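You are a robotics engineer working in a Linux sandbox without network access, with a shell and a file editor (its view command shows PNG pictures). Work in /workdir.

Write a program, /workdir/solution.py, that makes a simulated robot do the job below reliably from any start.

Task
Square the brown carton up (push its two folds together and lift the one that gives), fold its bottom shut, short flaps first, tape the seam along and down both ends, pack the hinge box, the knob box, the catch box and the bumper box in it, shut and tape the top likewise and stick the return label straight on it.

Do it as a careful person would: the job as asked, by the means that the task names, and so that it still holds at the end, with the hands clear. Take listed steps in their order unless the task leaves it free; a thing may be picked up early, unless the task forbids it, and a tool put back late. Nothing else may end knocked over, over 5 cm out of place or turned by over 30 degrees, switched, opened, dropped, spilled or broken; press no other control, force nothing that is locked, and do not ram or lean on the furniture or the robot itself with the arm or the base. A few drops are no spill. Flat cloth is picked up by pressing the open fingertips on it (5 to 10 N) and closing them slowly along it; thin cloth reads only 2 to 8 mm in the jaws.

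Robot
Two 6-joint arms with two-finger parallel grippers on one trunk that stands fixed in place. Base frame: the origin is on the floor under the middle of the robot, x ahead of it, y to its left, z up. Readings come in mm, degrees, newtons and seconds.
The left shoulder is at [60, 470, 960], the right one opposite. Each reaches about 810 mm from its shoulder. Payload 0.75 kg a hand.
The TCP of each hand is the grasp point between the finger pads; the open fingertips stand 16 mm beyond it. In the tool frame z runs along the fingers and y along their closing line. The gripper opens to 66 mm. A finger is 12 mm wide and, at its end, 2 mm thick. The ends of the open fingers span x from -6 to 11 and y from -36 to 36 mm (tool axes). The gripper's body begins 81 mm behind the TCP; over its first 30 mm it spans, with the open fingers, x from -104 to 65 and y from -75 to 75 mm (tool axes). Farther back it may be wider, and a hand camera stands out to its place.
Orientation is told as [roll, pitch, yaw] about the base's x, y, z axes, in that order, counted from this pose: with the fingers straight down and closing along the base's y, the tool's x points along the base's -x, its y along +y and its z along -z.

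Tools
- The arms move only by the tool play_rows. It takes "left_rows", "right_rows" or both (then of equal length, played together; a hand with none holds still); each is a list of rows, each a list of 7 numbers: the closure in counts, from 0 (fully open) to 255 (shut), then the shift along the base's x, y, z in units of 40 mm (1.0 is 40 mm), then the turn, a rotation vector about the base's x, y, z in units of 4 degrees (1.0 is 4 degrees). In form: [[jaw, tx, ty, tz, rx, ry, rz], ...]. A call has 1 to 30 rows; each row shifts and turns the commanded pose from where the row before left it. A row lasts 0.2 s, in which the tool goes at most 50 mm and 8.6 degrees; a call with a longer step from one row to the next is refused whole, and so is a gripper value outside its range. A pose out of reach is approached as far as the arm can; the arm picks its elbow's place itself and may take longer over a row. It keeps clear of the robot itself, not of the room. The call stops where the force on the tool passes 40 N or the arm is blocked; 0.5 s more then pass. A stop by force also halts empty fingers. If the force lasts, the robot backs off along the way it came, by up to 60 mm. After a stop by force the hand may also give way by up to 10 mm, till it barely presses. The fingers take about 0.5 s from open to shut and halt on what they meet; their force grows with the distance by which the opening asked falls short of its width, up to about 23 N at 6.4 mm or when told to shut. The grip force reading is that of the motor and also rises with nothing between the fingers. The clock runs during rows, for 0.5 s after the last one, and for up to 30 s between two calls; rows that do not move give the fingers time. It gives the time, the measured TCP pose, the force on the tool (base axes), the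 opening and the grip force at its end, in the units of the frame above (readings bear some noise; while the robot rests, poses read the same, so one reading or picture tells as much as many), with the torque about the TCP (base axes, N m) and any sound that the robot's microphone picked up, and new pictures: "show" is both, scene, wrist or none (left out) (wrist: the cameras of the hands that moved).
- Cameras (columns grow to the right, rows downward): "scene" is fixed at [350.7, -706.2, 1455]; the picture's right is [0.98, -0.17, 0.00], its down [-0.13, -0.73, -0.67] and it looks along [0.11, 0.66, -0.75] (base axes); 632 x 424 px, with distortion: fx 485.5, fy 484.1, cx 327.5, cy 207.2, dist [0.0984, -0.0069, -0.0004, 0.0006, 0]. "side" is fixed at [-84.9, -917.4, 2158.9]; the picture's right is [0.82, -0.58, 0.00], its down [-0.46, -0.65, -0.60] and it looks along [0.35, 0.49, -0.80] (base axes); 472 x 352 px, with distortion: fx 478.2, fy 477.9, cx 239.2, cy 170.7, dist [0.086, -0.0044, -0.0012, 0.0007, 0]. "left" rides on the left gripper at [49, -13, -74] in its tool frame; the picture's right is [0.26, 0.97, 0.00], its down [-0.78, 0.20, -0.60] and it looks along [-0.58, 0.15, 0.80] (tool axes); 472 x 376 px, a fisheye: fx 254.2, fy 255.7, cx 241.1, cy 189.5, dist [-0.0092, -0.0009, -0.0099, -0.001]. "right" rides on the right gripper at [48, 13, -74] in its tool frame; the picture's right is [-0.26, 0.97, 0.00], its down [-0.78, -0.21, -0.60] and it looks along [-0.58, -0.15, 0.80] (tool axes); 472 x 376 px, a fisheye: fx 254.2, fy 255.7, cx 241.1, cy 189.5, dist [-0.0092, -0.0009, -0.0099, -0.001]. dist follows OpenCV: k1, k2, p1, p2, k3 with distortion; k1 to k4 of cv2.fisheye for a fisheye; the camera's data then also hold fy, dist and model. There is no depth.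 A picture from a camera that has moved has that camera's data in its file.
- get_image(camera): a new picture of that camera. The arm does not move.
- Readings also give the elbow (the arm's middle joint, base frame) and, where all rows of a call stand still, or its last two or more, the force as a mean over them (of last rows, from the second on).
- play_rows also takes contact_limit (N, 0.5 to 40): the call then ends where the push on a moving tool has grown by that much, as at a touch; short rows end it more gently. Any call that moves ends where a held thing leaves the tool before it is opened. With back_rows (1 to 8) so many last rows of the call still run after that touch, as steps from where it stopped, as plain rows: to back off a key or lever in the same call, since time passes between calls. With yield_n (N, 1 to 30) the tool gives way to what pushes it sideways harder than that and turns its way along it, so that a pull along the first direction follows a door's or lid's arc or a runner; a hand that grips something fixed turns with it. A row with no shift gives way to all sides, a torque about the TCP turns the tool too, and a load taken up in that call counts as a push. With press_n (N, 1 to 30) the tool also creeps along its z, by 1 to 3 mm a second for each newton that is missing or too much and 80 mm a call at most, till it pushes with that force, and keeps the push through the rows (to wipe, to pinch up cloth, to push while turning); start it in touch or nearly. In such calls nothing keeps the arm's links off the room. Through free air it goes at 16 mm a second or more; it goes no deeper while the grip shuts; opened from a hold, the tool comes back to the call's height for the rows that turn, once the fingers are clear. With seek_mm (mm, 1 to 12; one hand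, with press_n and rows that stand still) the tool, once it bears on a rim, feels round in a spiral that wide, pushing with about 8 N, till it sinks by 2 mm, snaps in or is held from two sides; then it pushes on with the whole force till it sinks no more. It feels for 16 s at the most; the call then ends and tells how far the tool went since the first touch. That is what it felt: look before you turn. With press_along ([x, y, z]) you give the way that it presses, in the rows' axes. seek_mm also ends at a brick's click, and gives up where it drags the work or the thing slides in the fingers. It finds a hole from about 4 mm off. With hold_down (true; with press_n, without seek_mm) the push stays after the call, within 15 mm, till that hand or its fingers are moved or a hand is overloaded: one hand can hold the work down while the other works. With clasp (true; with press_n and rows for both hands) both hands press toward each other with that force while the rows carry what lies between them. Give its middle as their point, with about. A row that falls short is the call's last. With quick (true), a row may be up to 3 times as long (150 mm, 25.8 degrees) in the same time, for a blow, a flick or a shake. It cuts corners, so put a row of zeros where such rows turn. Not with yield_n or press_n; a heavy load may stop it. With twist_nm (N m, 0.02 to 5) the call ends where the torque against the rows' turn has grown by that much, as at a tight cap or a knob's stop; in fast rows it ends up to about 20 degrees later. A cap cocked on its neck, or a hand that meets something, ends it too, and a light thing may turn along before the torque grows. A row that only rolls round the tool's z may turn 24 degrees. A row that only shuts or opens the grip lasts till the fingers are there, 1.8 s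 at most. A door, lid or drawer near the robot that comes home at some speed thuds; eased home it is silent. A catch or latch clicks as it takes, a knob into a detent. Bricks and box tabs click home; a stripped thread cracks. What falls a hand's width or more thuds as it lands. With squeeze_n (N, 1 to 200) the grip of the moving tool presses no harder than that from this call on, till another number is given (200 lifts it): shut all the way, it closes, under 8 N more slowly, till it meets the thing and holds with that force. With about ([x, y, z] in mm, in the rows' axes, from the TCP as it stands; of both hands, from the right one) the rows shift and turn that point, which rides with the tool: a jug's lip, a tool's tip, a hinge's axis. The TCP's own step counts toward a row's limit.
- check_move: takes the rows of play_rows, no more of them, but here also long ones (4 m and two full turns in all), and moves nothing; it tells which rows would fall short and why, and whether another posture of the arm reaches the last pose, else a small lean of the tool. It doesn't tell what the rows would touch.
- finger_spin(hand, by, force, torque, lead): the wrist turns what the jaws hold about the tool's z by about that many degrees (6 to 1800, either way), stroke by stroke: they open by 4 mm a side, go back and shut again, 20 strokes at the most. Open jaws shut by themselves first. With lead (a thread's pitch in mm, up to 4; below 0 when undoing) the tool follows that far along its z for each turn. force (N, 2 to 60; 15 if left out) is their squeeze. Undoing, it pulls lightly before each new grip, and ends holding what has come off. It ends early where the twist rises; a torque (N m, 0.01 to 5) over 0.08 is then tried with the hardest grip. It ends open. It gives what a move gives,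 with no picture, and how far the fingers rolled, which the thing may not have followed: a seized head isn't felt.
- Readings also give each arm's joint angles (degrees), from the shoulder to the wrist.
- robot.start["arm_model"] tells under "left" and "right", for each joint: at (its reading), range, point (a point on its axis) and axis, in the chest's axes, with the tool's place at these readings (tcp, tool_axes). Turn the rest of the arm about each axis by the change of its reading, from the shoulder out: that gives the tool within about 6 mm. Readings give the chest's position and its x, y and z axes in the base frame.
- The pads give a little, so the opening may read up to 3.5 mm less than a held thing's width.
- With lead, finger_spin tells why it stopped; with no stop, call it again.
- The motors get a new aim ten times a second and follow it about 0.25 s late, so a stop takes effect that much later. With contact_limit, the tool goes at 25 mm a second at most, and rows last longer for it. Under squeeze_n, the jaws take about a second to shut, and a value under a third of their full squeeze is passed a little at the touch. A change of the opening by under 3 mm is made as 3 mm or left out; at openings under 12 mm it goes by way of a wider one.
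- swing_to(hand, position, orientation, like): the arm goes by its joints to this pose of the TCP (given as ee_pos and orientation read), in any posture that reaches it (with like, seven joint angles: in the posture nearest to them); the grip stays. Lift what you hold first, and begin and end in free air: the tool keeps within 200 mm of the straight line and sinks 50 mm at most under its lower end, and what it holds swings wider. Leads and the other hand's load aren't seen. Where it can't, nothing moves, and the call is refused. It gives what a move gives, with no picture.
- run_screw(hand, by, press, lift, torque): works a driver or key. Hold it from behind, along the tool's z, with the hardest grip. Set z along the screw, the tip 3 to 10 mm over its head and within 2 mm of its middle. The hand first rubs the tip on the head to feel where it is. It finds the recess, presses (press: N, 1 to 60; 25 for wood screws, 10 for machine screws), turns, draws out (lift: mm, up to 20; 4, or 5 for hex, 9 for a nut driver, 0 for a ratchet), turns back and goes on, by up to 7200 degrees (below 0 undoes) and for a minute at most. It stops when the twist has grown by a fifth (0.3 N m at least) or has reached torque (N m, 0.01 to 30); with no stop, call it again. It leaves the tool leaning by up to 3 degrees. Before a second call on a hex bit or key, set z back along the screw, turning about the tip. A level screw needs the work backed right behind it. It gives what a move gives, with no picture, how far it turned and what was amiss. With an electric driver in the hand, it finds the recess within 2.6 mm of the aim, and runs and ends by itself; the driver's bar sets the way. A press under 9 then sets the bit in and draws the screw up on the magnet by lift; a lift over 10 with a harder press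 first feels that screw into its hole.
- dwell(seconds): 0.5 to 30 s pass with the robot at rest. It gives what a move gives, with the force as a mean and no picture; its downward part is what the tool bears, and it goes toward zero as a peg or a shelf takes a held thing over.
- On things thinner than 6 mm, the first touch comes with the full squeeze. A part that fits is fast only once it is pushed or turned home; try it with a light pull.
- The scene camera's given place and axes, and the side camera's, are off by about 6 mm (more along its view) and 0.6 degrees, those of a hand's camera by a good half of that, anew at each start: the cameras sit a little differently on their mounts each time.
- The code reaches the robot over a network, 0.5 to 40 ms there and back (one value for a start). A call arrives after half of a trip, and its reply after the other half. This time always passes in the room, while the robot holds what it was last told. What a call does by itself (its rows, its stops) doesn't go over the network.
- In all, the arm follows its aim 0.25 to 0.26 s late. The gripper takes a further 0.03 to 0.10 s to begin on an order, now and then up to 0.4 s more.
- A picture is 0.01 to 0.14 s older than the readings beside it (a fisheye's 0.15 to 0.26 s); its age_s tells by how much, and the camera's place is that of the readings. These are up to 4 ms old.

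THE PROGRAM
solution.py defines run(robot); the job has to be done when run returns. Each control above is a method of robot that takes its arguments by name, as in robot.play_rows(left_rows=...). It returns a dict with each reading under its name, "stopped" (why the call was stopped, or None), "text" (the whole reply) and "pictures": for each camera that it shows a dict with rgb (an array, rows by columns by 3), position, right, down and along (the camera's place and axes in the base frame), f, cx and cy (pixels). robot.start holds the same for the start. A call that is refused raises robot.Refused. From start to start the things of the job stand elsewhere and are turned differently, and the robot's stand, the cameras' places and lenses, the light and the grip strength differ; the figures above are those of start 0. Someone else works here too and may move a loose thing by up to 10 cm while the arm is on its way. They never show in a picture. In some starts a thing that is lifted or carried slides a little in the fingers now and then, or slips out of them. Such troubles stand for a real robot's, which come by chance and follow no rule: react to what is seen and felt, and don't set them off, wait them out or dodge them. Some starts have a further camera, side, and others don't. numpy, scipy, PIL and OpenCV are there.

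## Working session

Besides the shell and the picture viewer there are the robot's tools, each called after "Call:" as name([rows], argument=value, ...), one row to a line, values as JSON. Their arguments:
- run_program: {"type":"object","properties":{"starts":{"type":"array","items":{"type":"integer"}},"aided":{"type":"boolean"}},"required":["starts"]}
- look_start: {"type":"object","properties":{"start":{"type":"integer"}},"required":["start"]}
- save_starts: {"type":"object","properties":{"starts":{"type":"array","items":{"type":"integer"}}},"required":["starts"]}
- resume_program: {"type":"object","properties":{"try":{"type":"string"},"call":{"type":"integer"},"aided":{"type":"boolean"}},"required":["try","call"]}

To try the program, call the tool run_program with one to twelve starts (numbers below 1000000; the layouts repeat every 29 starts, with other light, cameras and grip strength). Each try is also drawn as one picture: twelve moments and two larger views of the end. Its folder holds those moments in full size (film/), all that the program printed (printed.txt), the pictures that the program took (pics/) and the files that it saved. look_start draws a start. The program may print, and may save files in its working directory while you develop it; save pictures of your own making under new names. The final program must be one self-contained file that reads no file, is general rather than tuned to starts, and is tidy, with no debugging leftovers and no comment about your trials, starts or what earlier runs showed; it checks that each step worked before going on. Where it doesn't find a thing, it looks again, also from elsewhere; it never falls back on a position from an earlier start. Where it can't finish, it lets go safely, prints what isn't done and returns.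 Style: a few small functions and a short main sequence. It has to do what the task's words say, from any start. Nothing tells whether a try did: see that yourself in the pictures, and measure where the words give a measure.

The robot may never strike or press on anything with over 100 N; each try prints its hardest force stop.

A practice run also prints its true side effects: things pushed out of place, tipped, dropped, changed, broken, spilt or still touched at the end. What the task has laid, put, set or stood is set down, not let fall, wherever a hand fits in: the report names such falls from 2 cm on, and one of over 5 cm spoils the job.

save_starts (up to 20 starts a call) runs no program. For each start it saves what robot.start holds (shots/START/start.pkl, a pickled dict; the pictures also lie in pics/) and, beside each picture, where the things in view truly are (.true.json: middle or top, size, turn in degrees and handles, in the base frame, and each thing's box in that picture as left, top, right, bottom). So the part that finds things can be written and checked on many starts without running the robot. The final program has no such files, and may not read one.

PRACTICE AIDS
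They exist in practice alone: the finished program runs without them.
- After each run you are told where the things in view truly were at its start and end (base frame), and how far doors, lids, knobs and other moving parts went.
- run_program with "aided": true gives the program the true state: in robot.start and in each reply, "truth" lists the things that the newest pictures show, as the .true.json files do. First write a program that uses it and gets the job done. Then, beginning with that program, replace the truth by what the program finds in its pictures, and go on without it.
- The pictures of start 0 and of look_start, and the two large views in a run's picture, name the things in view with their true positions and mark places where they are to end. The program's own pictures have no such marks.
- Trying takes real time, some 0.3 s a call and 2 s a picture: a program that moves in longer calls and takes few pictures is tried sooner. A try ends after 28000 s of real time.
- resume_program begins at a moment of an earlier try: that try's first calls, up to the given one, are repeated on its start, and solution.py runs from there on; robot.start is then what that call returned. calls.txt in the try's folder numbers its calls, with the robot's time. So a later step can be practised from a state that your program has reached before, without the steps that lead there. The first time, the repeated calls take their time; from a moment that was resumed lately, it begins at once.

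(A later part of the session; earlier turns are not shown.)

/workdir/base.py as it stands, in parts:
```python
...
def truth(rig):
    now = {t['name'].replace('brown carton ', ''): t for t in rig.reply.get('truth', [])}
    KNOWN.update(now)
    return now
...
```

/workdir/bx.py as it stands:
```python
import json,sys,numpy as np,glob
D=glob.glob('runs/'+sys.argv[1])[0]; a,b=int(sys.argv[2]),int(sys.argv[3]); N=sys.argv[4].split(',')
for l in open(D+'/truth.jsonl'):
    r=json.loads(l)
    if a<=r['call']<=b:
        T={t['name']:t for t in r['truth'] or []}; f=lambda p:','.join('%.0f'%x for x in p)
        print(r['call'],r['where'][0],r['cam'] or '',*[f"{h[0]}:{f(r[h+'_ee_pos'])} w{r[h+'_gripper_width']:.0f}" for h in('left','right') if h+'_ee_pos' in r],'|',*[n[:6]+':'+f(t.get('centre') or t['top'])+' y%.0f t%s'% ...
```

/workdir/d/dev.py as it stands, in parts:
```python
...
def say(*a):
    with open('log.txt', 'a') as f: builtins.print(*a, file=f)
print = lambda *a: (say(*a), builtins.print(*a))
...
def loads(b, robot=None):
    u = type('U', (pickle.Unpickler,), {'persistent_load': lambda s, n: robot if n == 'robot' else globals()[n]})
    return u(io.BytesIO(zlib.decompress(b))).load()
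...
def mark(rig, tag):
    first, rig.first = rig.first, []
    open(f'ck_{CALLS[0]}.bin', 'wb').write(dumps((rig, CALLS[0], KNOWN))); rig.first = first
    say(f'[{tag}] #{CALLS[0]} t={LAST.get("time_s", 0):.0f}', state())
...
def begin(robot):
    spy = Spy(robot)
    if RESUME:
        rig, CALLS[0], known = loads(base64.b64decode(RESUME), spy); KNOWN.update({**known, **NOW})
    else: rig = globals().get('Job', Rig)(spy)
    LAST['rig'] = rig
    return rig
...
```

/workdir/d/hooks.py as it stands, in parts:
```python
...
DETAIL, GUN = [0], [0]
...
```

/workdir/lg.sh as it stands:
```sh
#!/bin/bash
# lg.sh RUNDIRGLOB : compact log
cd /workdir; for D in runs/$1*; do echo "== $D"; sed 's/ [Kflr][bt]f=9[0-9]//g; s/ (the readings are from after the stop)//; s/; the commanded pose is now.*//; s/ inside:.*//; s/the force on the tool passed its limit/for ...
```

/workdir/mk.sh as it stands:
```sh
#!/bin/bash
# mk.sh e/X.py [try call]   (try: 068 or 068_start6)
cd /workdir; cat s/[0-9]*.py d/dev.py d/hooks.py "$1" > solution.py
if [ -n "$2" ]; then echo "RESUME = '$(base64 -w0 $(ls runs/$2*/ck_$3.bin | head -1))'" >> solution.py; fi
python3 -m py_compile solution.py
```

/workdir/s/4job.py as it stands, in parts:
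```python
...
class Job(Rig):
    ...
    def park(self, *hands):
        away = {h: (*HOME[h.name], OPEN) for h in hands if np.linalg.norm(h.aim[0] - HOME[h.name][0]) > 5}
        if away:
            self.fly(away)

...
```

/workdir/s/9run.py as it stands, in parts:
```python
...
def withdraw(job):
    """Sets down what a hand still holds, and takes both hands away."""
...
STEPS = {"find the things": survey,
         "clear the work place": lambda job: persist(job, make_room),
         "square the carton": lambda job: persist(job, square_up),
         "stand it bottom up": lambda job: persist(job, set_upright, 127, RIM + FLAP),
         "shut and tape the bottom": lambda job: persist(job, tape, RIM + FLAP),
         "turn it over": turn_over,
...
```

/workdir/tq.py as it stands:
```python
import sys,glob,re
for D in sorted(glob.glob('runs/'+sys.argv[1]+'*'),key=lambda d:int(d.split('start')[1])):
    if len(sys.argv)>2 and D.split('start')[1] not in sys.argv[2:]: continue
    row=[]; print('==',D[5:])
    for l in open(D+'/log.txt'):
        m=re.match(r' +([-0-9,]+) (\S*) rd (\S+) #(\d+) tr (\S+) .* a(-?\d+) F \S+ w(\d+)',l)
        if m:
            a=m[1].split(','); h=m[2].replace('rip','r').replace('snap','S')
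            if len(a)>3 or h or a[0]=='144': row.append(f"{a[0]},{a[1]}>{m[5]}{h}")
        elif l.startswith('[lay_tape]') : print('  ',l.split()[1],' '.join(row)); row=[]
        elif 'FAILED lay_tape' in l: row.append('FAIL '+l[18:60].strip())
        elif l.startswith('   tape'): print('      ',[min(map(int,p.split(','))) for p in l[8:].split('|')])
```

```bash
cd /workdir; W=170 ./lg.sh 112 | grep -v 'survey\|^Trying\|FAILED take\|hands (99, 0) slack ([0-9]' | sed 's/ lw=.*//' | awk '!(/gun  None/ && c++>1000)' | grep -v 'gun  None err False 0.00\|^\[take_gun'
```

```text
== runs/112_start0
  #0_1 flat  447,-209,-74 err False 0.96/1716 
  #0_2 box catch 569,-11,88 err False 0.97/166 
  #0_3 box bumper 539,332,-32 err False 0.96/129 
  #0_4 box hinge 482,114,173 err False 0.99/244 
  #0_5 box knob 456,209,69 err False 0.91/203 
  #0_6 flat  447,-208,-73 err False 0.96/1693 
  #0_7 gun  581,-447,30 err False 0.93/309 
  #0_8 feeder  672,217,-70 err False 0.73/89 
  #0_9 gun  581,-448,30 err False 0.97/93 
DROP 0.0 557,-484,1047 None
  #0_10 gun  468,-583,-41 err False 0.96/23 
  #0_11 gun  465,-598,-18 err False 0.84/83 
   held 2.9,2.2,2.0,-0.4 0.82/101 248,-33,5 a50
    hung no gun
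[put_gun] #0 t=0 
  #0_12 gun  577,-455,32 err False 0.98/79 
DROP 0.5 508,-500,1045 None
  #0_13 gun  None err False 0.46/24 
  #0_14 gun  227,-438,-169 err False 0.74/132 
   held -3.7,7.8,0.1,-0.1 0.81/94 241,-33,11 a48
    hung no gun
[put_gun] #0 t=0 
  #0_15 gun  573,-460,30 err False 0.98/80 
DROP 1.0 469,-519,1047 None
LOST a thing is no longer to be found
== runs/112_start2
  #0_1 flat  402,-294,-95 err False 0.95/1337 
  #0_2 box catch 497,-37,1 err False 0.95/197 
  #0_3 box bumper 375,-46,27 err False 0.98/175 
  #0_4 box hinge 337,69,14 err False 0.97/98 
  #0_5 box knob 539,127,169 err False 0.98/213 
  #0_6 flat  402,-292,-95 err False 0.95/1351 
  #0_7 gun  544,-599,3 err False 0.93/308 
  #0_8 feeder  662,87,-84 err False 0.45/51 
  #0_9 gun  543,-601,3 err False 0.98/92 
DROP 0.0 504,-620,1043 None
  #0_11 gun  None err False 0.51/84 
  #0_12 gun  None err False 0.56/72 
  #0_14 gun  None err False 0.52/84 
  #0_15 gun  None err False 0.57/74 
  #0_17 gun  None err False 0.51/84 
  #0_18 gun  None err False 0.56/72 
LOST a thing is no longer to be found
== runs/112_start5
  #0_1 flat  444,-363,-83 err False 0.95/1649 
  #0_2 box catch 443,-32,75 err False 0.96/299 
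  #0_3 box bumper 586,-99,124 err False 0.97/188 
  #0_4 box hinge 325,-13,159 err False 0.98/262 
  #0_5 box knob 402,161,107 err False 0.96/217 
  #0_6 flat  446,-362,-83 err False 0.95/1646 
  #0_7 gun  496,-668,8 err False 0.94/271 
  #0_8 feeder  549,52,-89 err False 0.72/127 
  #0_9 gun  496,-666,8 err False 0.98/93 
DROP 0.0 457,-689,1044 None
  #0_11 gun  None err False 0.53/45 
  #0_12 gun  None err False 0.35/25 
  #0_14 gun  None err False 0.54/42 
  #0_15 gun  None err False 0.50/38 
  #0_17 gun  None err False 0.57/44 
  #0_18 gun  None err False 0.55/39 
LOST a thing is no longer to be found
== runs/112_start9
  #0_1 flat  418,-336,-113 err False 0.98/1802 
  #0_2 box catch 462,62,2 err False 0.95/252 
  #0_3 box bumper 454,-25,104 err False 0.96/221 
  #0_4 box hinge 612,-63,145 err False 0.99/212 
  #0_5 box knob 358,-48,65 err False 0.98/304 
  #0_6 flat  418,-338,-113 err False 0.97/1780 
  #0_7 gun  520,-668,12 err False 0.94/226 
  #0_8 feeder  638,73,-72 err False 0.47/68 
  #0_9 gun  520,-670,12 err False 0.96/92 
DROP 0.0 486,-695,1048 None
  #0_10 gun  459,-544,-3 err False 0.83/49 
   held 4.3,-9.2,-4.5,1.0 0.70/82 249,-33,-6 a47
    hung no gun
[put_gun] #0 t=0 
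  #0_11 gun  534,-700,13 err False 0.89/71 
DROP 0.5 488,-596,1047 None
  #0_12 gun  None err False 0.06/2 
  #0_13 gun  513,-631,97 err False 0.95/120 
   held -7.2,-5.2,-1.0,0.1 0.87/96 238,-33,-2 a51
    hung no gun
[put_gun] #0 t=0 
  #0_14 gun  506,-672,12 err False 0.98/80 
DROP 1.0 468,-519,1041 None
  #0_15 gun  434,-599,28 err False 0.93/37 
   held 1.3,3.3,0.9,-0.4 0.84/108 246,-33,6 a53
    hung no gun
[put_gun] #0 t=0 
  #0_16 gun  511,-671,11 err False 0.93/80 
   held 3.6,3.8,-1.0,-0.6 0.76/93 249,-33,7 a51
    hung no gun
DROP 2 469,-515,1053 None
  #0_17 gun  None err False 0.35/17 
  #0_18 gun  355,-533,-31 err False 0.90/134 
   held 7.7,2.4,0.3,-0.2 0.89/99 253,-33,5 a52
    hung no gun
[put_gun] #0 t=0 
  #0_19 gun  516,-670,12 err False 0.98/84 
DROP 0.25 482,-658,1044 None
  #0_20 gun  492,-664,1 err False 0.98/66 
   held 2.3,2.6,-0.1,-0.5 0.87/103 247,-33,6 a52
    hung no gun
[put_gun] #0 t=0 
  #0_21 gun  514,-672,12 err False 0.99/81 
DROP 0.75 474,-543,1040 None
  #0_22 gun  432,-582,46 err False 0.98/67 
   held 0.7,5.7,0.2,-0.5 0.87/119 246,-33,9 a52
    hung no gun
[put_gun] #0 t=0 
```

```bash
cd /workdir; grep -n -A22 '^def begin' d/dev.py; cat > e/r7.py <<'E'
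def run(robot):
    job, steps = begin(robot), list(STEPS)[FIRST:]
    job.attempt = 0; job.gun.side = 1
    try:
        while steps:
            say('==', list(STEPS).index(steps[0]), steps[0]); mark(job, 'step')
            STEPS[steps[0]](job)
            del steps[0]
        job.park(*job.hands); mark(job, 'done')
        print("The carton is packed, taped and labelled.")
    except Failed as trouble:
        withdraw(job)
        print(f"Gave up because {trouble}. Not done: {', '.join(steps)}.")
FIRST = 7; GUN[0] = 1; DETAIL[0] = 1; cv2.setNumThreads(1)
E
./mk.sh e/r7.py 111_start2 391
```

```text
59:def begin(robot):
60-    spy = Spy(robot)
61-    if RESUME:
62-        rig, CALLS[0], known = loads(base64.b64decode(RESUME), spy); KNOWN.update({**known, **NOW})
63-    else: rig = globals().get('Job', Rig)(spy)
64-    LAST['rig'] = rig
65-    return rig
66-def watch(*names):
67-    for name in names:
68-        def wrapper(f, name=name):
69-            def w(rig, *a, **k):
70-                try: return f(rig, *a, **k)
71-                except Failed as e: say('  FAILED', name, e); raise
72-                finally: mark(rig, name + ''.join(' ' + x for x in a if isinstance(x, str)))
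73-            return w
74-        if name in globals(): globals()[name] = wrapper(globals()[name])
```

Call:
resume_program(try="111_start2", call=391, aided=true)

```text
start 2: the program ran to its end; ended at 1102 s after 182 calls; force stops 0; side effects: none; picture: runs/113_start2/film.png
truly, at the start (base frame, mm): hinge box middle [336.0, 65.0, 755.0], turned 13.0 degrees; brown carton inside top [358.0, -217.0, 818.0], turned -95.0 degrees; knob box middle [540.0, 119.0, 760.0], turned -12.0 degrees; catch box middle [494.0, -44.0, 754.0], turned 0.0 degrees; bumper box middle [374.0, -51.0, 752.0], turned -154.0 degrees; return label middle [647.0, 75.0, 815.0], turned -85.0 degrees; brown carton back top flap middle [477.0, -378.0, 751.0], turned to 0.0 degrees (shut 90.0, open 0.0); brown carton back wall middle [389.0, -370.0, 751.0], turned to 178.0 degrees (shut 90.0, open 0.0); brown carton back bottom flap middle [300.0, -362.0, 751.0], turned to 0.0 degrees (shut 90.0, open 0.0); brown carton front top flap middle [491.0, -229.0, 742.0], turned to 0.0 degrees (shut 90.0, open 0.0); brown carton left top flap middle [491.0, -194.0, 748.0], turned to 0.0 degrees (shut 90.0, open 0.0); brown carton left wall middle [406.0, -186.0, 748.0], turned to 2.0 degrees (shut 90.0, open 0.0); brown carton front bottom flap middle [314.0, -212.0, 742.0], turned to 0.0 degrees (shut 90.0, open 0.0); brown carton left bottom flap middle [321.0, -178.0, 748.0], turned to 0.0 degrees (shut 90.0, open 0.0); blue tape gun middle [533.0, -604.0, 769.0], turned 3.0 degrees; leaflet middle [719.0, -226.0, 873.0], turned -87.0 degrees
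truly, at the end (base frame, mm): brown carton middle [454.0, -139.0, 792.0], turned -50.0 degrees; return label middle [432.0, -174.0, 845.0], turned -138.0 degrees; brown carton back top flap middle [370.0, -218.0, 843.0], turned to 89.9 degrees (shut 90.0, open 0.0); brown carton right top flap middle [444.0, -248.0, 839.0], turned to 90.0 degrees (shut 90.0, open 0.0); brown carton back wall middle [341.0, -243.0, 792.0], turned to 92.5 degrees (shut 90.0, open 0.0); brown carton right wall middle [469.0, -276.0, 792.0], turned to 87.5 degrees (shut 90.0, open 0.0); brown carton front top flap middle [425.0, -164.0, 843.0], turned to 90.3 degrees (shut 90.0, open 0.0); brown carton left top flap middle [351.0, -134.0, 839.0], turned to 90.0 degrees (shut 90.0, open 0.0); brown carton left wall middle [325.0, -105.0, 792.0], turned to 87.5 degrees (shut 90.0, open 0.0); blue tape gun middle [535.0, -610.0, 769.0], turned 3.0 degrees
truly, parts that move: brown carton back top flap turns from 90 (shut) to 0 (open) degrees: 0 at the start, -5.7 to 90.3 on the way, 89.9 at the end; brown carton back wall turns from 90 (shut) to 0 (open) degrees: 178 at the start, 45 to 178 on the way, 92.5 at the end; brown carton back bottom flap turns from 90 (shut) to 0 (open) degrees: 0 at the start, -11.6 to 90.7 on the way, 90 at the end; brown carton front top flap turns from 90 (shut) to 0 (open) degrees: 0 at the start, -90.4 to 90.3 on the way, 90.3 at the end; brown carton left top flap turns from 90 (shut) to 0 (open) degrees: 0 at the start, -0.1 to 146.5 on the way, 90 at the end; brown carton left wall turns from 90 (shut) to 0 (open) degrees: 2 at the start, 2 to 135.1 on the way, 87.5 at the end; brown carton front bottom flap turns from 90 (shut) to 0 (open) degrees: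 0 at the start, -1.5 to 90.7 on the way, 90 at the end; brown carton left bottom flap turns from 90 (shut) to 0 (open) degrees: 0 at the start, 0 to 159.5 on the way, 89.7 at the end
The carton is packed, taped and labelled.
```

```bash
cd /workdir; W=190 ./lg.sh 113 | grep -v ' rd \|^   held [-0-9]'; python3 tq.py 113
```

```text
== runs/113_start2
   clasped #399 l: tip -114,-3,90 e -8,-8,-4 F -11,-0,-2 w0 | r: tip 117,-0,88 e 29,-3,-1 F 12,4,1 w0 |  ftf=-52 lw=87 carton:460,-97,792 y-49 t90
   carried #400 l: tip -114,-4,90 e -8,-8,-4 F -12,1,-2 w0 | r: tip 117,-0,88 e 29,-3,-1 F 11,4,-0 w0 |  ftf=-52 lw=87 carton:460,-97,792 y-49 t90
   carried #401 l: tip -147,8,89 e -7,-9,-5 F -1,-3,-2 w0 | r: tip 85,9,87 e 31,-3,-2 F 10,5,-2 w0 |  ftf=-52 lw=87 carton:447,-66,792 y-50 t90
   carried #402 l: tip -180,23,89 e -5,-6,-5 F -0,-4,-2 w0 | r: tip 52,20,87 e 33,-1,-2 F 10,6,-1 w0 |  ftf=-52 lw=87 carton:436,-34,792 y-51 t90
   carried #403 l: tip -181,23,89 e -6,-6,-5 F -1,-3,-3 w0 | r: tip 52,20,87 e 33,-1,-2 F 10,6,-2 w0 |  ftf=-52 lw=87 carton:436,-33,792 y-51 t90
  #404 !! hands (99, 0) slack (0, 'l', 1)
   over #411 l: tip -94,1,57 e 4,1,4 F -1,-0,4 w62 | r: tip 96,2,57 e -2,2,3 F 1,0,6 w62 |  ftf=-52 ltf=126 lw=87 rtf=125 carton:435,-32,792 y-51 t90
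   held #414 l: tip -97,1,44 e 1,1,-0 F -1,0,2 w38 | r: tip 95,1,45 e -3,1,1 F -1,-1,4 w38 |  ftf=-52 ltf=146 lw=87 rtf=145 carton:436,-32,792 y-51 t90
[fold_short_flaps] #416 t=790  ftf=-52 ltf=89 lw=87 rtf=88 carton:435,-32,792 y-51 t90
  #423 !! hands (99, 0) slack (-1, 'r', 2)
  #424 !! hands (55, 5) slack (-1, 'r', 0)
   held #425 l: tip -1,27,112 e 7,-3,24 F -6,1,16 w0 | r: tip -0,-82,93 e -0,-1,-2 F 0,-1,0 w0 |  lw=88 carton:440,-28,792 y-49 t90
  #426 !! hands (81, 0) slack (0, 'r', 0)
[fold_long_flaps] #426 t=837  ftf=53 ltf=89 lw=88 rtf=88 carton:440,-28,792 y-49 t90
  #434 !! hands (64, 5) slack (-1, 'r', 7)
   held #435 l: tip 1,84,92 e 1,3,-3 F -2,1,0 w0 | r: tip -2,-28,108 e -5,8,14 F 0,-5,16 w0 |  ftf=53 lw=88 carton:440,-28,792 y-49 t90
  #436 !! hands (87, 0) slack (0, 'r', 0)
[fold_long_flaps] #436 t=863  Ktf=53 ftf=53 ltf=89 lw=88 rtf=89 carton:441,-28,792 y-49 t90
[take_gun] #451 t=895  Ktf=53 ftf=53 ltf=89 lw=88 rtf=89 carton:441,-28,792 y-49 t90
  #466 roll:2 {'heard': 'rip, snap, rip, snap, rip'}
[lay_tape] #499 t=956  lw=88 carton:441,-28,792 y-49 t90
  #500 leave_carton:4 {'heard': 'snap'}
[put_gun] #509 t=986  lw=88 carton:441,-28,792 y-49 t90
   tape 44,43,39,36,68,69,66,68,68,70,62 | 85,86,83,87 | 20,23,25,21
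  #521 !! hands (99, 0) slack (0, 'l', 0)
   clasped #522 l: tip -114,-2,89 e -7,-5,-5 F -11,0,-2 w0 | r: tip 118,-1,88 e 32,-2,-1 F 10,0,0 w0 |  lw=88 carton:441,-31,793 y-49 t90
   carried #523 l: tip -114,-2,90 e -7,-5,-4 F -10,1,-3 w0 | r: tip 118,-1,88 e 32,-2,-1 F 9,0,0 w0 |  lw=88 carton:441,-31,793 y-49 t89
   carried #524 l: tip -67,-34,89 e -8,-7,-6 F -16,3,0 w0 | r: tip 164,-36,88 e 28,-3,-1 F 11,4,-0 w0 |  lw=88 carton:447,-88,792 y-50 t90
   carried #525 l: tip -21,-66,89 e -8,-9,-6 F -16,4,2 w0 | r: tip 210,-71,88 e 25,-4,-0 F 12,5,0 w0 |  lw=88 carton:453,-145,792 y-51 t90
   carried #526 l: tip -21,-66,89 e -8,-10,-6 F -15,4,3 w0 | r: tip 210,-72,88 e 26,-4,-0 F 12,4,0 w0 |  lw=88 carton:453,-146,792 y-51 t90
   shut #543 tip -1,-54,89 e -1,4,9 w0.0 F 3,3,0 ('label', '10,-13,91', 'y1 t27', [76.0, 114.0, 0.0], [815.0, 847.0])
   off #547 tip -1,-121,212 e -1,1,-3 w0.0 F 7,3,-3 ('label', '10,-88,180', 'y1 t43', [76.0, 114.0, 0.0], [884.0, 956.0])
  #550_12 feeder  None err False 0.16/7 
[take_label] #550 t=1038  lw=88 carton:453,-144,792 y-51 t90
   down #554 tip -40,39,120 e 2,3,5 w0.0 F 1,-1,4 ('label', '10,30,114', 'y-89 t0', [76.0, 114.0, 0.0], [844.0, 864.0])
   back #560 tip -129,38,172 e 1,2,-1 w14.0 F 6,-1,-4 ('label', '7,32,107', 'y-89 t0', [76.0, 114.0, 0.0], [844.0, 850.0])
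   wiped #567 tip -131,37,176 e -1,1,3 w14.0 F 2,-1,-1 ('label', '8,35,105', 'y-89 t0', [76.0, 114.0, 0.0], [844.0, 846.0])
[lay_label] #567 t=1093  lw=88 carton:454,-139,792 y-50 t90
   label 8,37 1.3 0.75/39
[done] #573 t=1102  lw=88 carton:454,-139,792 y-50 t90
The carton is packed, taped and labelled.
== 113_start2
   #499 -126,-38>-125,3,-37rSrSr -126,-24>-125,1,-26 -126,-10>-125,-1,-15r -105,14>-101,-1,13r -66,14>-64,-3,14r 90,14>93,1,13rrr 144,0>147,1,3 126,-22>126,-1,-19r 126,-49>126,-2,-49r
       [36, 83, 20]
```

View /workdir/runs/113_start2/film.png

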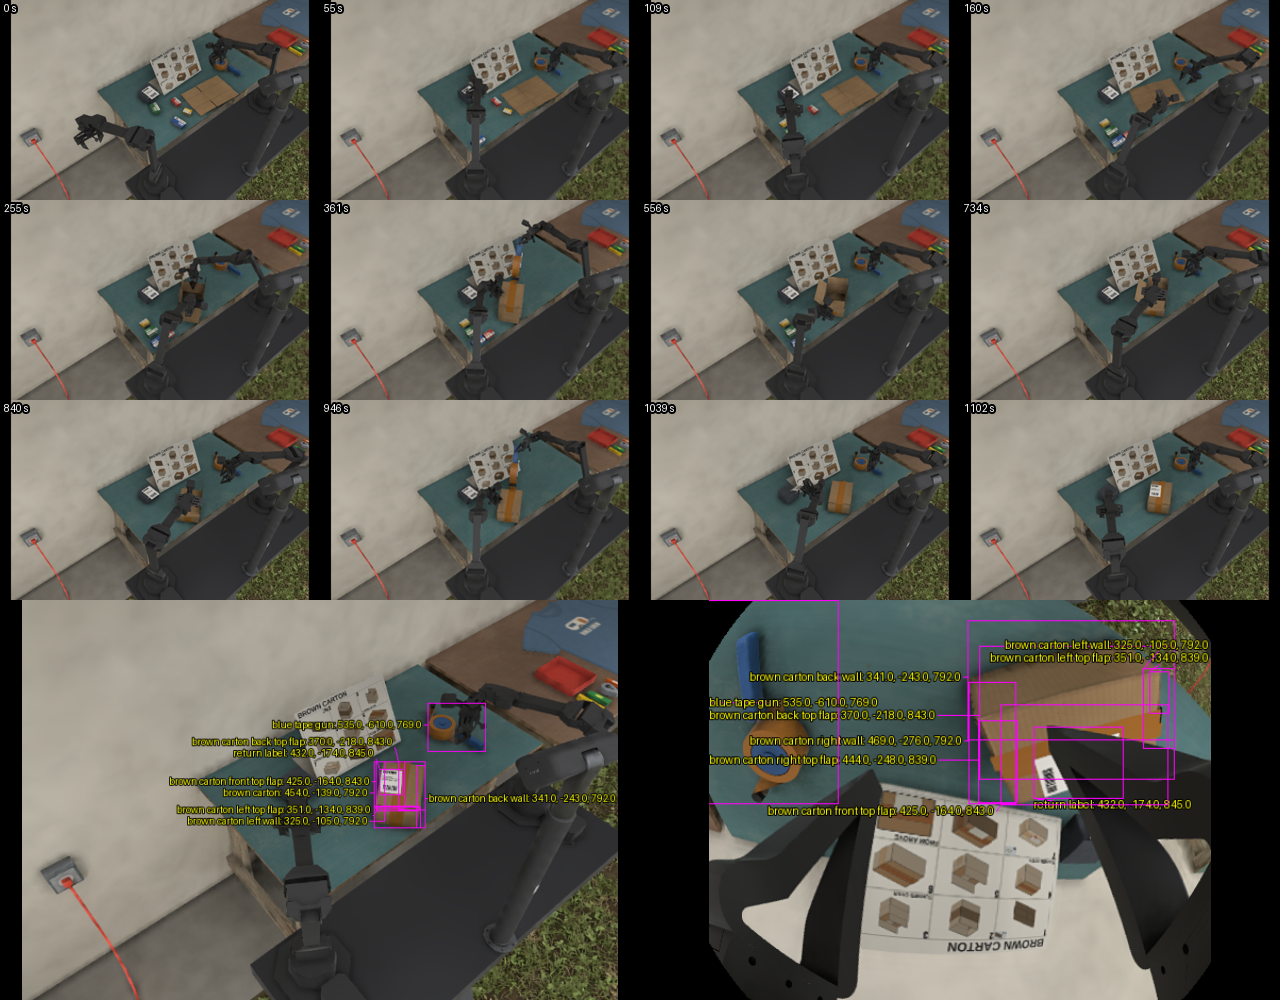

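```bash
cd /workdir; sed -n 5,24p runs/111_start4/log.txt | cut -c1-150; python3 bx.py 111_start4 36 62 'box' | cut -c1-200 | sed 's/ b[ox]*:/:/g'; sed -n 64,82p runs/111_start1/log.txt | cut -c1-130
```

```text
  #21 pick l hinge True w49.3 ('in tool', '3,-3,15', 't', 0)
[carry hinge] #25 t=49  rw=2 carton:422,-201,742 y-81 inside:378,-208,818 y-81
  #31 pick l catch True w43.2 ('in tool', '-1,-3,12', 't', 0)
[carry catch] #35 t=69  rw=2 carton:422,-201,742 y-81 inside:378,-208,818 y-81
  #41 STOP ['pick_box:13', 'pick_box:1'] stopped in row 4 (left hand): the held thing left the tool; the commanded pose is now the measured one
  FAILED carry a move was stopped: stopped in row 4 (left hand): the held thing left the tool; the commanded pose is now the measured one
[carry knob] #41 t=80  lw=2 carton:422,-201,742 y-81 inside:378,-208,818 y-81
  FAILED make_room a move was stopped: stopped in row 4 (left hand): the held thing left the tool; the commanded pose is now the measured one
[make_room] #41 t=80  lw=2 carton:422,-201,742 y-81 inside:378,-208,818 y-81
Trying again: a move was stopped: stopped in row 4 (left hand): the held thing left the tool; the commanded pose is now the measured one.
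  #49 STOP ['pick_box:9', 'pick_box:1'] stopped in row 4 (left hand): the force on the tool passed its limit at 57 N (the readings are from after the 
  FAILED carry a move was stopped: stopped in row 4 (left hand): the force on the tool passed its limit at 57 N (the readings are from after the stop)
[carry knob] #49 t=94  lw=2 carton:422,-201,742 y-81 inside:378,-208,818 y-81
  FAILED make_room a move was stopped: stopped in row 4 (left hand): the force on the tool passed its limit at 57 N (the readings are from after the s
[make_room] #49 t=94  lw=2 carton:422,-201,742 y-81 inside:378,-208,818 y-81
Trying again: a move was stopped: stopped in row 4 (left hand): the force on the tool passed its limit at 57 N (the readings are from after the stop);
[draw_nearer knob] #61 t=120  lw=2 inside:378,-208,818 y-81
  #67 pick l knob True w51.3 ('in tool', '-1,-2,19', 't', 0)
[carry knob] #71 t=136  rw=2 carton:422,-201,742 y-81 inside:378,-208,818 y-81
[draw_nearer bumper] #79 t=158  rw=2 carton:422,-201,742 y-81 inside:378,-208,818 y-81
36 hover:2  l:431,150,912 w66 r:335,-385,1019 w66 | hinge :306,276,755 y90 t0 knob:459,131,760 y-70 t0 catch :397,265,754 y-90 t0 bumper:576,-27,752 y15 t0
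37 hover:3 left | hinge :306,276,755 y90 t0 knob:459,131,760 y-70 t0 catch :397,265,754 y-90 t0 bumper:576,-27,752 y15 t0
38 pick_box:8  l:459,135,825 w66 r:335,-385,1019 w66 | hinge :306,276,755 y90 t0 knob:459,131,760 y-70 t0 catch :397,265,754 y-90 t0 bumper:576,-27,752 y15 t0
39 pick_box:9  l:458,134,781 w66 r:335,-385,1019 w66 | hinge :306,276,755 y90 t0 knob:459,131,760 y-70 t0 catch :397,265,754 y-90 t0 bumper:576,-27,752 y15 t0
40 pick_box:10  l:458,134,779 w53 r:335,-385,1019 w66 | hinge :306,276,755 y90 t0 knob:458,130,760 y-70 t0 catch :397,265,754 y-90 t0 bumper:576,-27,752 y15 t0
41 pick_box:13  l:461,134,845 w0 r:335,-385,1019 w66 | hinge :306,276,755 y90 t0 knob:468,135,760 y-68 t0 catch :397,265,754 y-90 t0 bumper:576,-27,752 y15 t0
42 withdraw:11  l:454,138,950 w0 r:335,-385,1019 w66 | hinge :306,276,755 y90 t0 knob:468,135,760 y-68 t0 catch :397,265,754 y-90 t0 bumper:576,-27,752 y15 t0
43 withdraw:10  l:455,138,951 w0 r:335,-385,1019 w66 | hinge :306,276,755 y90 t0 knob:468,135,760 y-68 t0 catch :397,265,754 y-90 t0 bumper:576,-27,752 y15 t0
44 withdraw:11  l:455,138,952 w0 r:331,-389,1042 w66 | hinge :306,276,755 y90 t0 knob:468,135,760 y-68 t0 catch :397,265,754 y-90 t0 bumper:576,-27,752 y15 t0
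45 park:3  l:335,296,1021 w66 r:336,-384,1017 w66 | hinge :306,276,755 y90 t0 knob:468,135,760 y-68 t0 catch :397,265,754 y-90 t0 bumper:576,-27,752 y15 t0
46 hover:2  l:430,154,911 w66 r:336,-384,1017 w66 | hinge :306,276,755 y90 t0 knob:468,135,760 y-68 t0 catch :397,265,754 y-90 t0 bumper:576,-27,752 y15 t0
47 hover:3 left | hinge :306,276,755 y90 t0 knob:468,135,760 y-68 t0 catch :397,265,754 y-90 t0 bumper:576,-27,752 y15 t0
48 pick_box:8  l:466,140,826 w66 r:336,-384,1016 w66 | hinge :306,276,755 y90 t0 knob:468,135,760 y-68 t0 catch :397,265,754 y-90 t0 bumper:576,-27,752 y15 t0
49 pick_box:9  l:467,136,812 w66 r:336,-384,1016 w66 | hinge :306,276,755 y90 t0 knob:468,135,760 y-68 t0 catch :397,265,754 y-90 t0 bumper:576,-27,752 y15 t0
50 withdraw:10  l:467,136,812 w66 r:336,-384,1016 w66 | hinge :306,276,755 y90 t0 knob:468,135,760 y-68 t0 catch :397,265,754 y-90 t0 bumper:576,-27,752 y15 t0
51 withdraw:11  l:462,139,951 w66 r:337,-384,1016 w66 | hinge :306,276,755 y90 t0 knob:468,135,760 y-68 t0 catch :397,265,754 y-90 t0 bumper:576,-27,752 y15 t0
52 withdraw:10  l:462,139,951 w66 r:337,-384,1016 w66 | hinge :306,276,755 y90 t0 knob:468,135,760 y-68 t0 catch :397,265,754 y-90 t0 bumper:576,-27,752 y15 t0
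53 withdraw:11  l:462,139,952 w66 r:331,-388,1039 w66 | hinge :306,276,755 y90 t0 knob:468,135,760 y-68 t0 catch :397,265,754 y-90 t0 bumper:576,-27,752 y15 t0
54 park:3  l:338,295,1021 w66 r:339,-383,1018 w66 | hinge :306,276,755 y90 t0 knob:468,135,760 y-68 t0 catch :397,265,754 y-90 t0 bumper:576,-27,752 y15 t0
55 drag:4  l:469,140,831 w0 r:338,-382,1016 w66 | hinge :306,276,755 y90 t0 knob:468,135,760 y-68 t0 catch :397,265,754 y-90 t0 bumper:576,-27,752 y15 t0
56 drag:5  l:469,138,801 w0 r:338,-382,1016 w66 | hinge :306,276,755 y90 t0 knob:468,135,760 y-68 t0 catch :397,265,754 y-90 t0 bumper:576,-27,752 y15 t0
57 drag:6  l:395,166,798 w0 r:338,-382,1016 w66 | hinge :306,276,755 y90 t0 knob:396,161,760 y-72 t0 catch :397,265,754 y-90 t0 bumper:576,-27,752 y15 t0
58 drag:7  l:384,169,829 w0 r:338,-382,1016 w66 | hinge :306,276,755 y90 t0 knob:391,162,760 y-71 t0 catch :397,265,754 y-90 t0 bumper:576,-27,752 y15 t0
59 park:3  l:337,295,1019 w66 r:338,-382,1016 w66 | hinge :306,276,755 y90 t0 knob:391,162,760 y-71 t0 catch :397,265,754 y-90 t0 bumper:576,-27,752 y15 t0
60 draw_nearer:10  l:242,298,970 w66 r:338,-382,1016 w66 | hinge :306,276,755 y90 t0 knob:391,162,760 y-71 t0 catch :397,265,754 y-90 t0 bumper:576,-27,752 y15 t0
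61 draw_nearer:11 left | hinge :306,276,755 y90 t0 knob:391,162,760 y-71 t0 catch :397,265,754 y-90 t0 bumper:576,-27,752 y15 t0
62 hover:2  l:390,165,915 w66 r:338,-382,1015 w66 | hinge :306,276,755 y90 t0 knob:391,162,760 y-71 t0 catch :397,265,754 y-90 t0 bumper:576,-27,752 y15 t0
[pack_box bumper] #296 t=532  fbf=90 ftf=-52 lbf=90 lw=88 carton:453,-90,792 y-49 t90 inside:395,-141,748 y-49
  #303 pick l hinge True w49.5 ('in tool', '-1,-4,12', 't', 0)
  #304 STOP ['carry:11', 'pack_box:6'] stopped in row 3 (left hand): the held thing left the tool; the commanded pose is now the m
  FAILED carry a move was stopped: stopped in row 3 (left hand): the held thing left the tool; the commanded pose is now the measu
[carry hinge] #304 t=548  Kbf=90 rbf=90 rw=88 carton:453,-90,792 y-49 t90 inside:395,-141,748 y-49
  FAILED pack_box a move was stopped: stopped in row 3 (left hand): the held thing left the tool; the commanded pose is now the me
[pack_box hinge] #304 t=548  Kbf=90 rbf=90 rw=88 carton:453,-90,792 y-49 t90 inside:395,-141,748 y-49
Trying again: a move was stopped: stopped in row 3 (left hand): the held thing left the tool; the commanded pose is now the measur
  #314 pick l hinge True w49.5 ('in tool', '-1,3,13', 't', 0)
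[carry hinge] #318 t=574  Kbf=90 fbf=90 ftf=-52 lbf=90 lw=88 carton:453,-90,792 y-49 t90 inside:395,-141,748 y-49
  #325 STOP ['pick_box:13', 'pick_box:1'] stopped in row 4 (right hand): the held thing left the tool; the commanded pose is now t
  FAILED pack_box a move was stopped: stopped in row 4 (right hand): the held thing left the tool; the commanded pose is now the m
[pack_box hinge] #325 t=590  Kbf=90 ftf=-52 lw=88 carton:453,-90,792 y-49 t90
Trying again: a move was stopped: stopped in row 4 (right hand): the held thing left the tool; the commanded pose is now the measu
  #335 pick r hinge True w49.5 ('in tool', '21,6,7', 't', 1)
   packed hinge -39,28 2 0.78/3
[pack_box hinge] #353 t=638  fbf=90 ftf=-52 lbf=90 lw=88 carton:454,-91,792 y-48 t90 inside:397,-143,748 y-48
  #361 pick l knob True w51.3 ('in tool', '4,3,16', 't', 1)
[carry knob] #365 t=661  Kbf=90 fbf=90 ftf=-52 lbf=90 lw=88 carton:454,-91,792 y-48 t90 inside:397,-143,748 y-48
```

```bash
cd /workdir; python3 - <<'E'
import json
for s in (9,6):
  R=[json.loads(l) for l in open(f'/workdir/runs/111_start{s}/truth.jsonl')]
  print([r['call'] for r in R if r['where'][0].startswith('see_packed') and r['cam']=='right'], [ (r['call'],r['where'][0]) for r in R if r['cam']=='right' and r['where'][0].startswith(('see_packed','stow'))])
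E
ls runs/111_start9/pics | grep right.png | awk -F_ '$1>340 && $1<500' | tr '\n' ' '; ls runs/111_start9/find_3[0-9][0-9]_* runs/111_start9/find_4[0-3][0-9]_* | tr '\n' ' '
```

```text
[323, 356, 392, 423] [(309, 'stow:5'), (323, 'see_packed:3'), (345, 'stow:5'), (356, 'see_packed:3'), (378, 'stow:5'), (392, 'see_packed:3'), (414, 'stow:5'), (423, 'see_packed:3')]
[280, 313, 349, 380] [(266, 'stow:5'), (280, 'see_packed:3'), (302, 'stow:5'), (313, 'see_packed:3'), (335, 'stow:5'), (349, 'see_packed:3'), (371, 'stow:5'), (380, 'see_packed:3')]
344_right.png 358_right.png 375_right.png 381_right.png 392_right.png 408_right.png 415_right.png 429_right.png 445_right.png 452_right.png 461_right.png 466_right.png 479_right.png 491_right.png runs/111_start9/find_303_36.bin runs/111_start9/find_311_37.bin runs/111_start9/find_325_38.bin runs/111_start9/find_328_39.bin runs/111_start9/find_339_40.bin runs/111_start9/find_347_41.bin runs/111_start9/find_358_42.bin runs/111_start9/find_361_43.bin runs/111_start9/find_372_44.bin runs/111_start9/find_380_45.bin runs/111_start9/find_394_46.bin runs/111_start9/find_397_47.bin runs/111_start9/find_408_48.bin runs/111_start9/find_416_49.bin runs/111_start9/find_425_50.bin runs/111_start9/find_430_51.bin 
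```

```bash
cd /workdir; ls; wc -l s/*.py; cat mk.sh; cat e/full.py
```

```text
P
P1
P2
P3
P4
__pycache__
base.py
bx.py
d
dn.py
e
exp
geo.py
guns.json
last.sh
last_old.sh
lg.sh
mk.sh
mont.py
pics
pk.py
runs
s
s_110
s_111
shots
solution.py
src
start0
sub.py
t_a.py
t_a2.py
t_cal.py
t_cal2.py
t_cal3.py
t_cl.py
t_cl2.py
t_cl3.py
t_col.py
t_col2.py
t_f.py
t_f2.py
t_fit.py
t_fl.py
t_g1.py
t_g2.py
t_g3.py
t_g4.py
t_g5.py
t_gun.py
t_id.py
t_id2.py
t_js.py
t_k.py
t_kin.py
t_kp.py
t_kp2.py
t_lag.py
t_lay.py
t_lay2.py
t_p1.py
t_p2.py
t_p3.py
t_p4.py
t_p5.py
t_p6.py
t_pack.py
t_pack2.py
t_pg.py
t_r1.py
t_r2.py
t_r3.py
t_r4.py
t_r5.py
t_s1.py
t_s2.py
t_shape.py
t_st.py
t_tape.py
t_tape2.py
t_truth.py
t_v1.py
t_view.py
t_x.py
tl.py
tp.sh
tq.py
v
vis.py
  188 s/1geo.py
  237 s/2see.py
  137 s/3rig.py
  104 s/4job.py
  143 s/5boxes.py
  103 s/6carton.py
  195 s/7flaps.py
  120 s/8pack.py
  217 s/8tape.py
   61 s/8xlabel.py
   87 s/9run.py
 1592 total
#!/bin/bash
# mk.sh e/X.py [try call]   (try: 068 or 068_start6)
cd /workdir; cat s/[0-9]*.py d/dev.py d/hooks.py "$1" > solution.py
if [ -n "$2" ]; then echo "RESUME = '$(base64 -w0 $(ls runs/$2*/ck_$3.bin | head -1))'" >> solution.py; fi
python3 -m py_compile solution.py
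def run(robot):
    job, steps = begin(robot), list(STEPS)[FIRST:]
    try:
        while steps:
            say('==', list(STEPS).index(steps[0]), steps[0]); mark(job, 'step')
            STEPS[steps[0]](job)
            del steps[0]
        job.park(*job.hands); mark(job, 'done')
        print("The carton is packed, taped and labelled.")
    except Failed as trouble:
        withdraw(job)
        print(f"Gave up because {trouble}. Not done: {', '.join(steps)}.")
FIRST = 0; GUN[0] = 1; cv2.setNumThreads(1)
```

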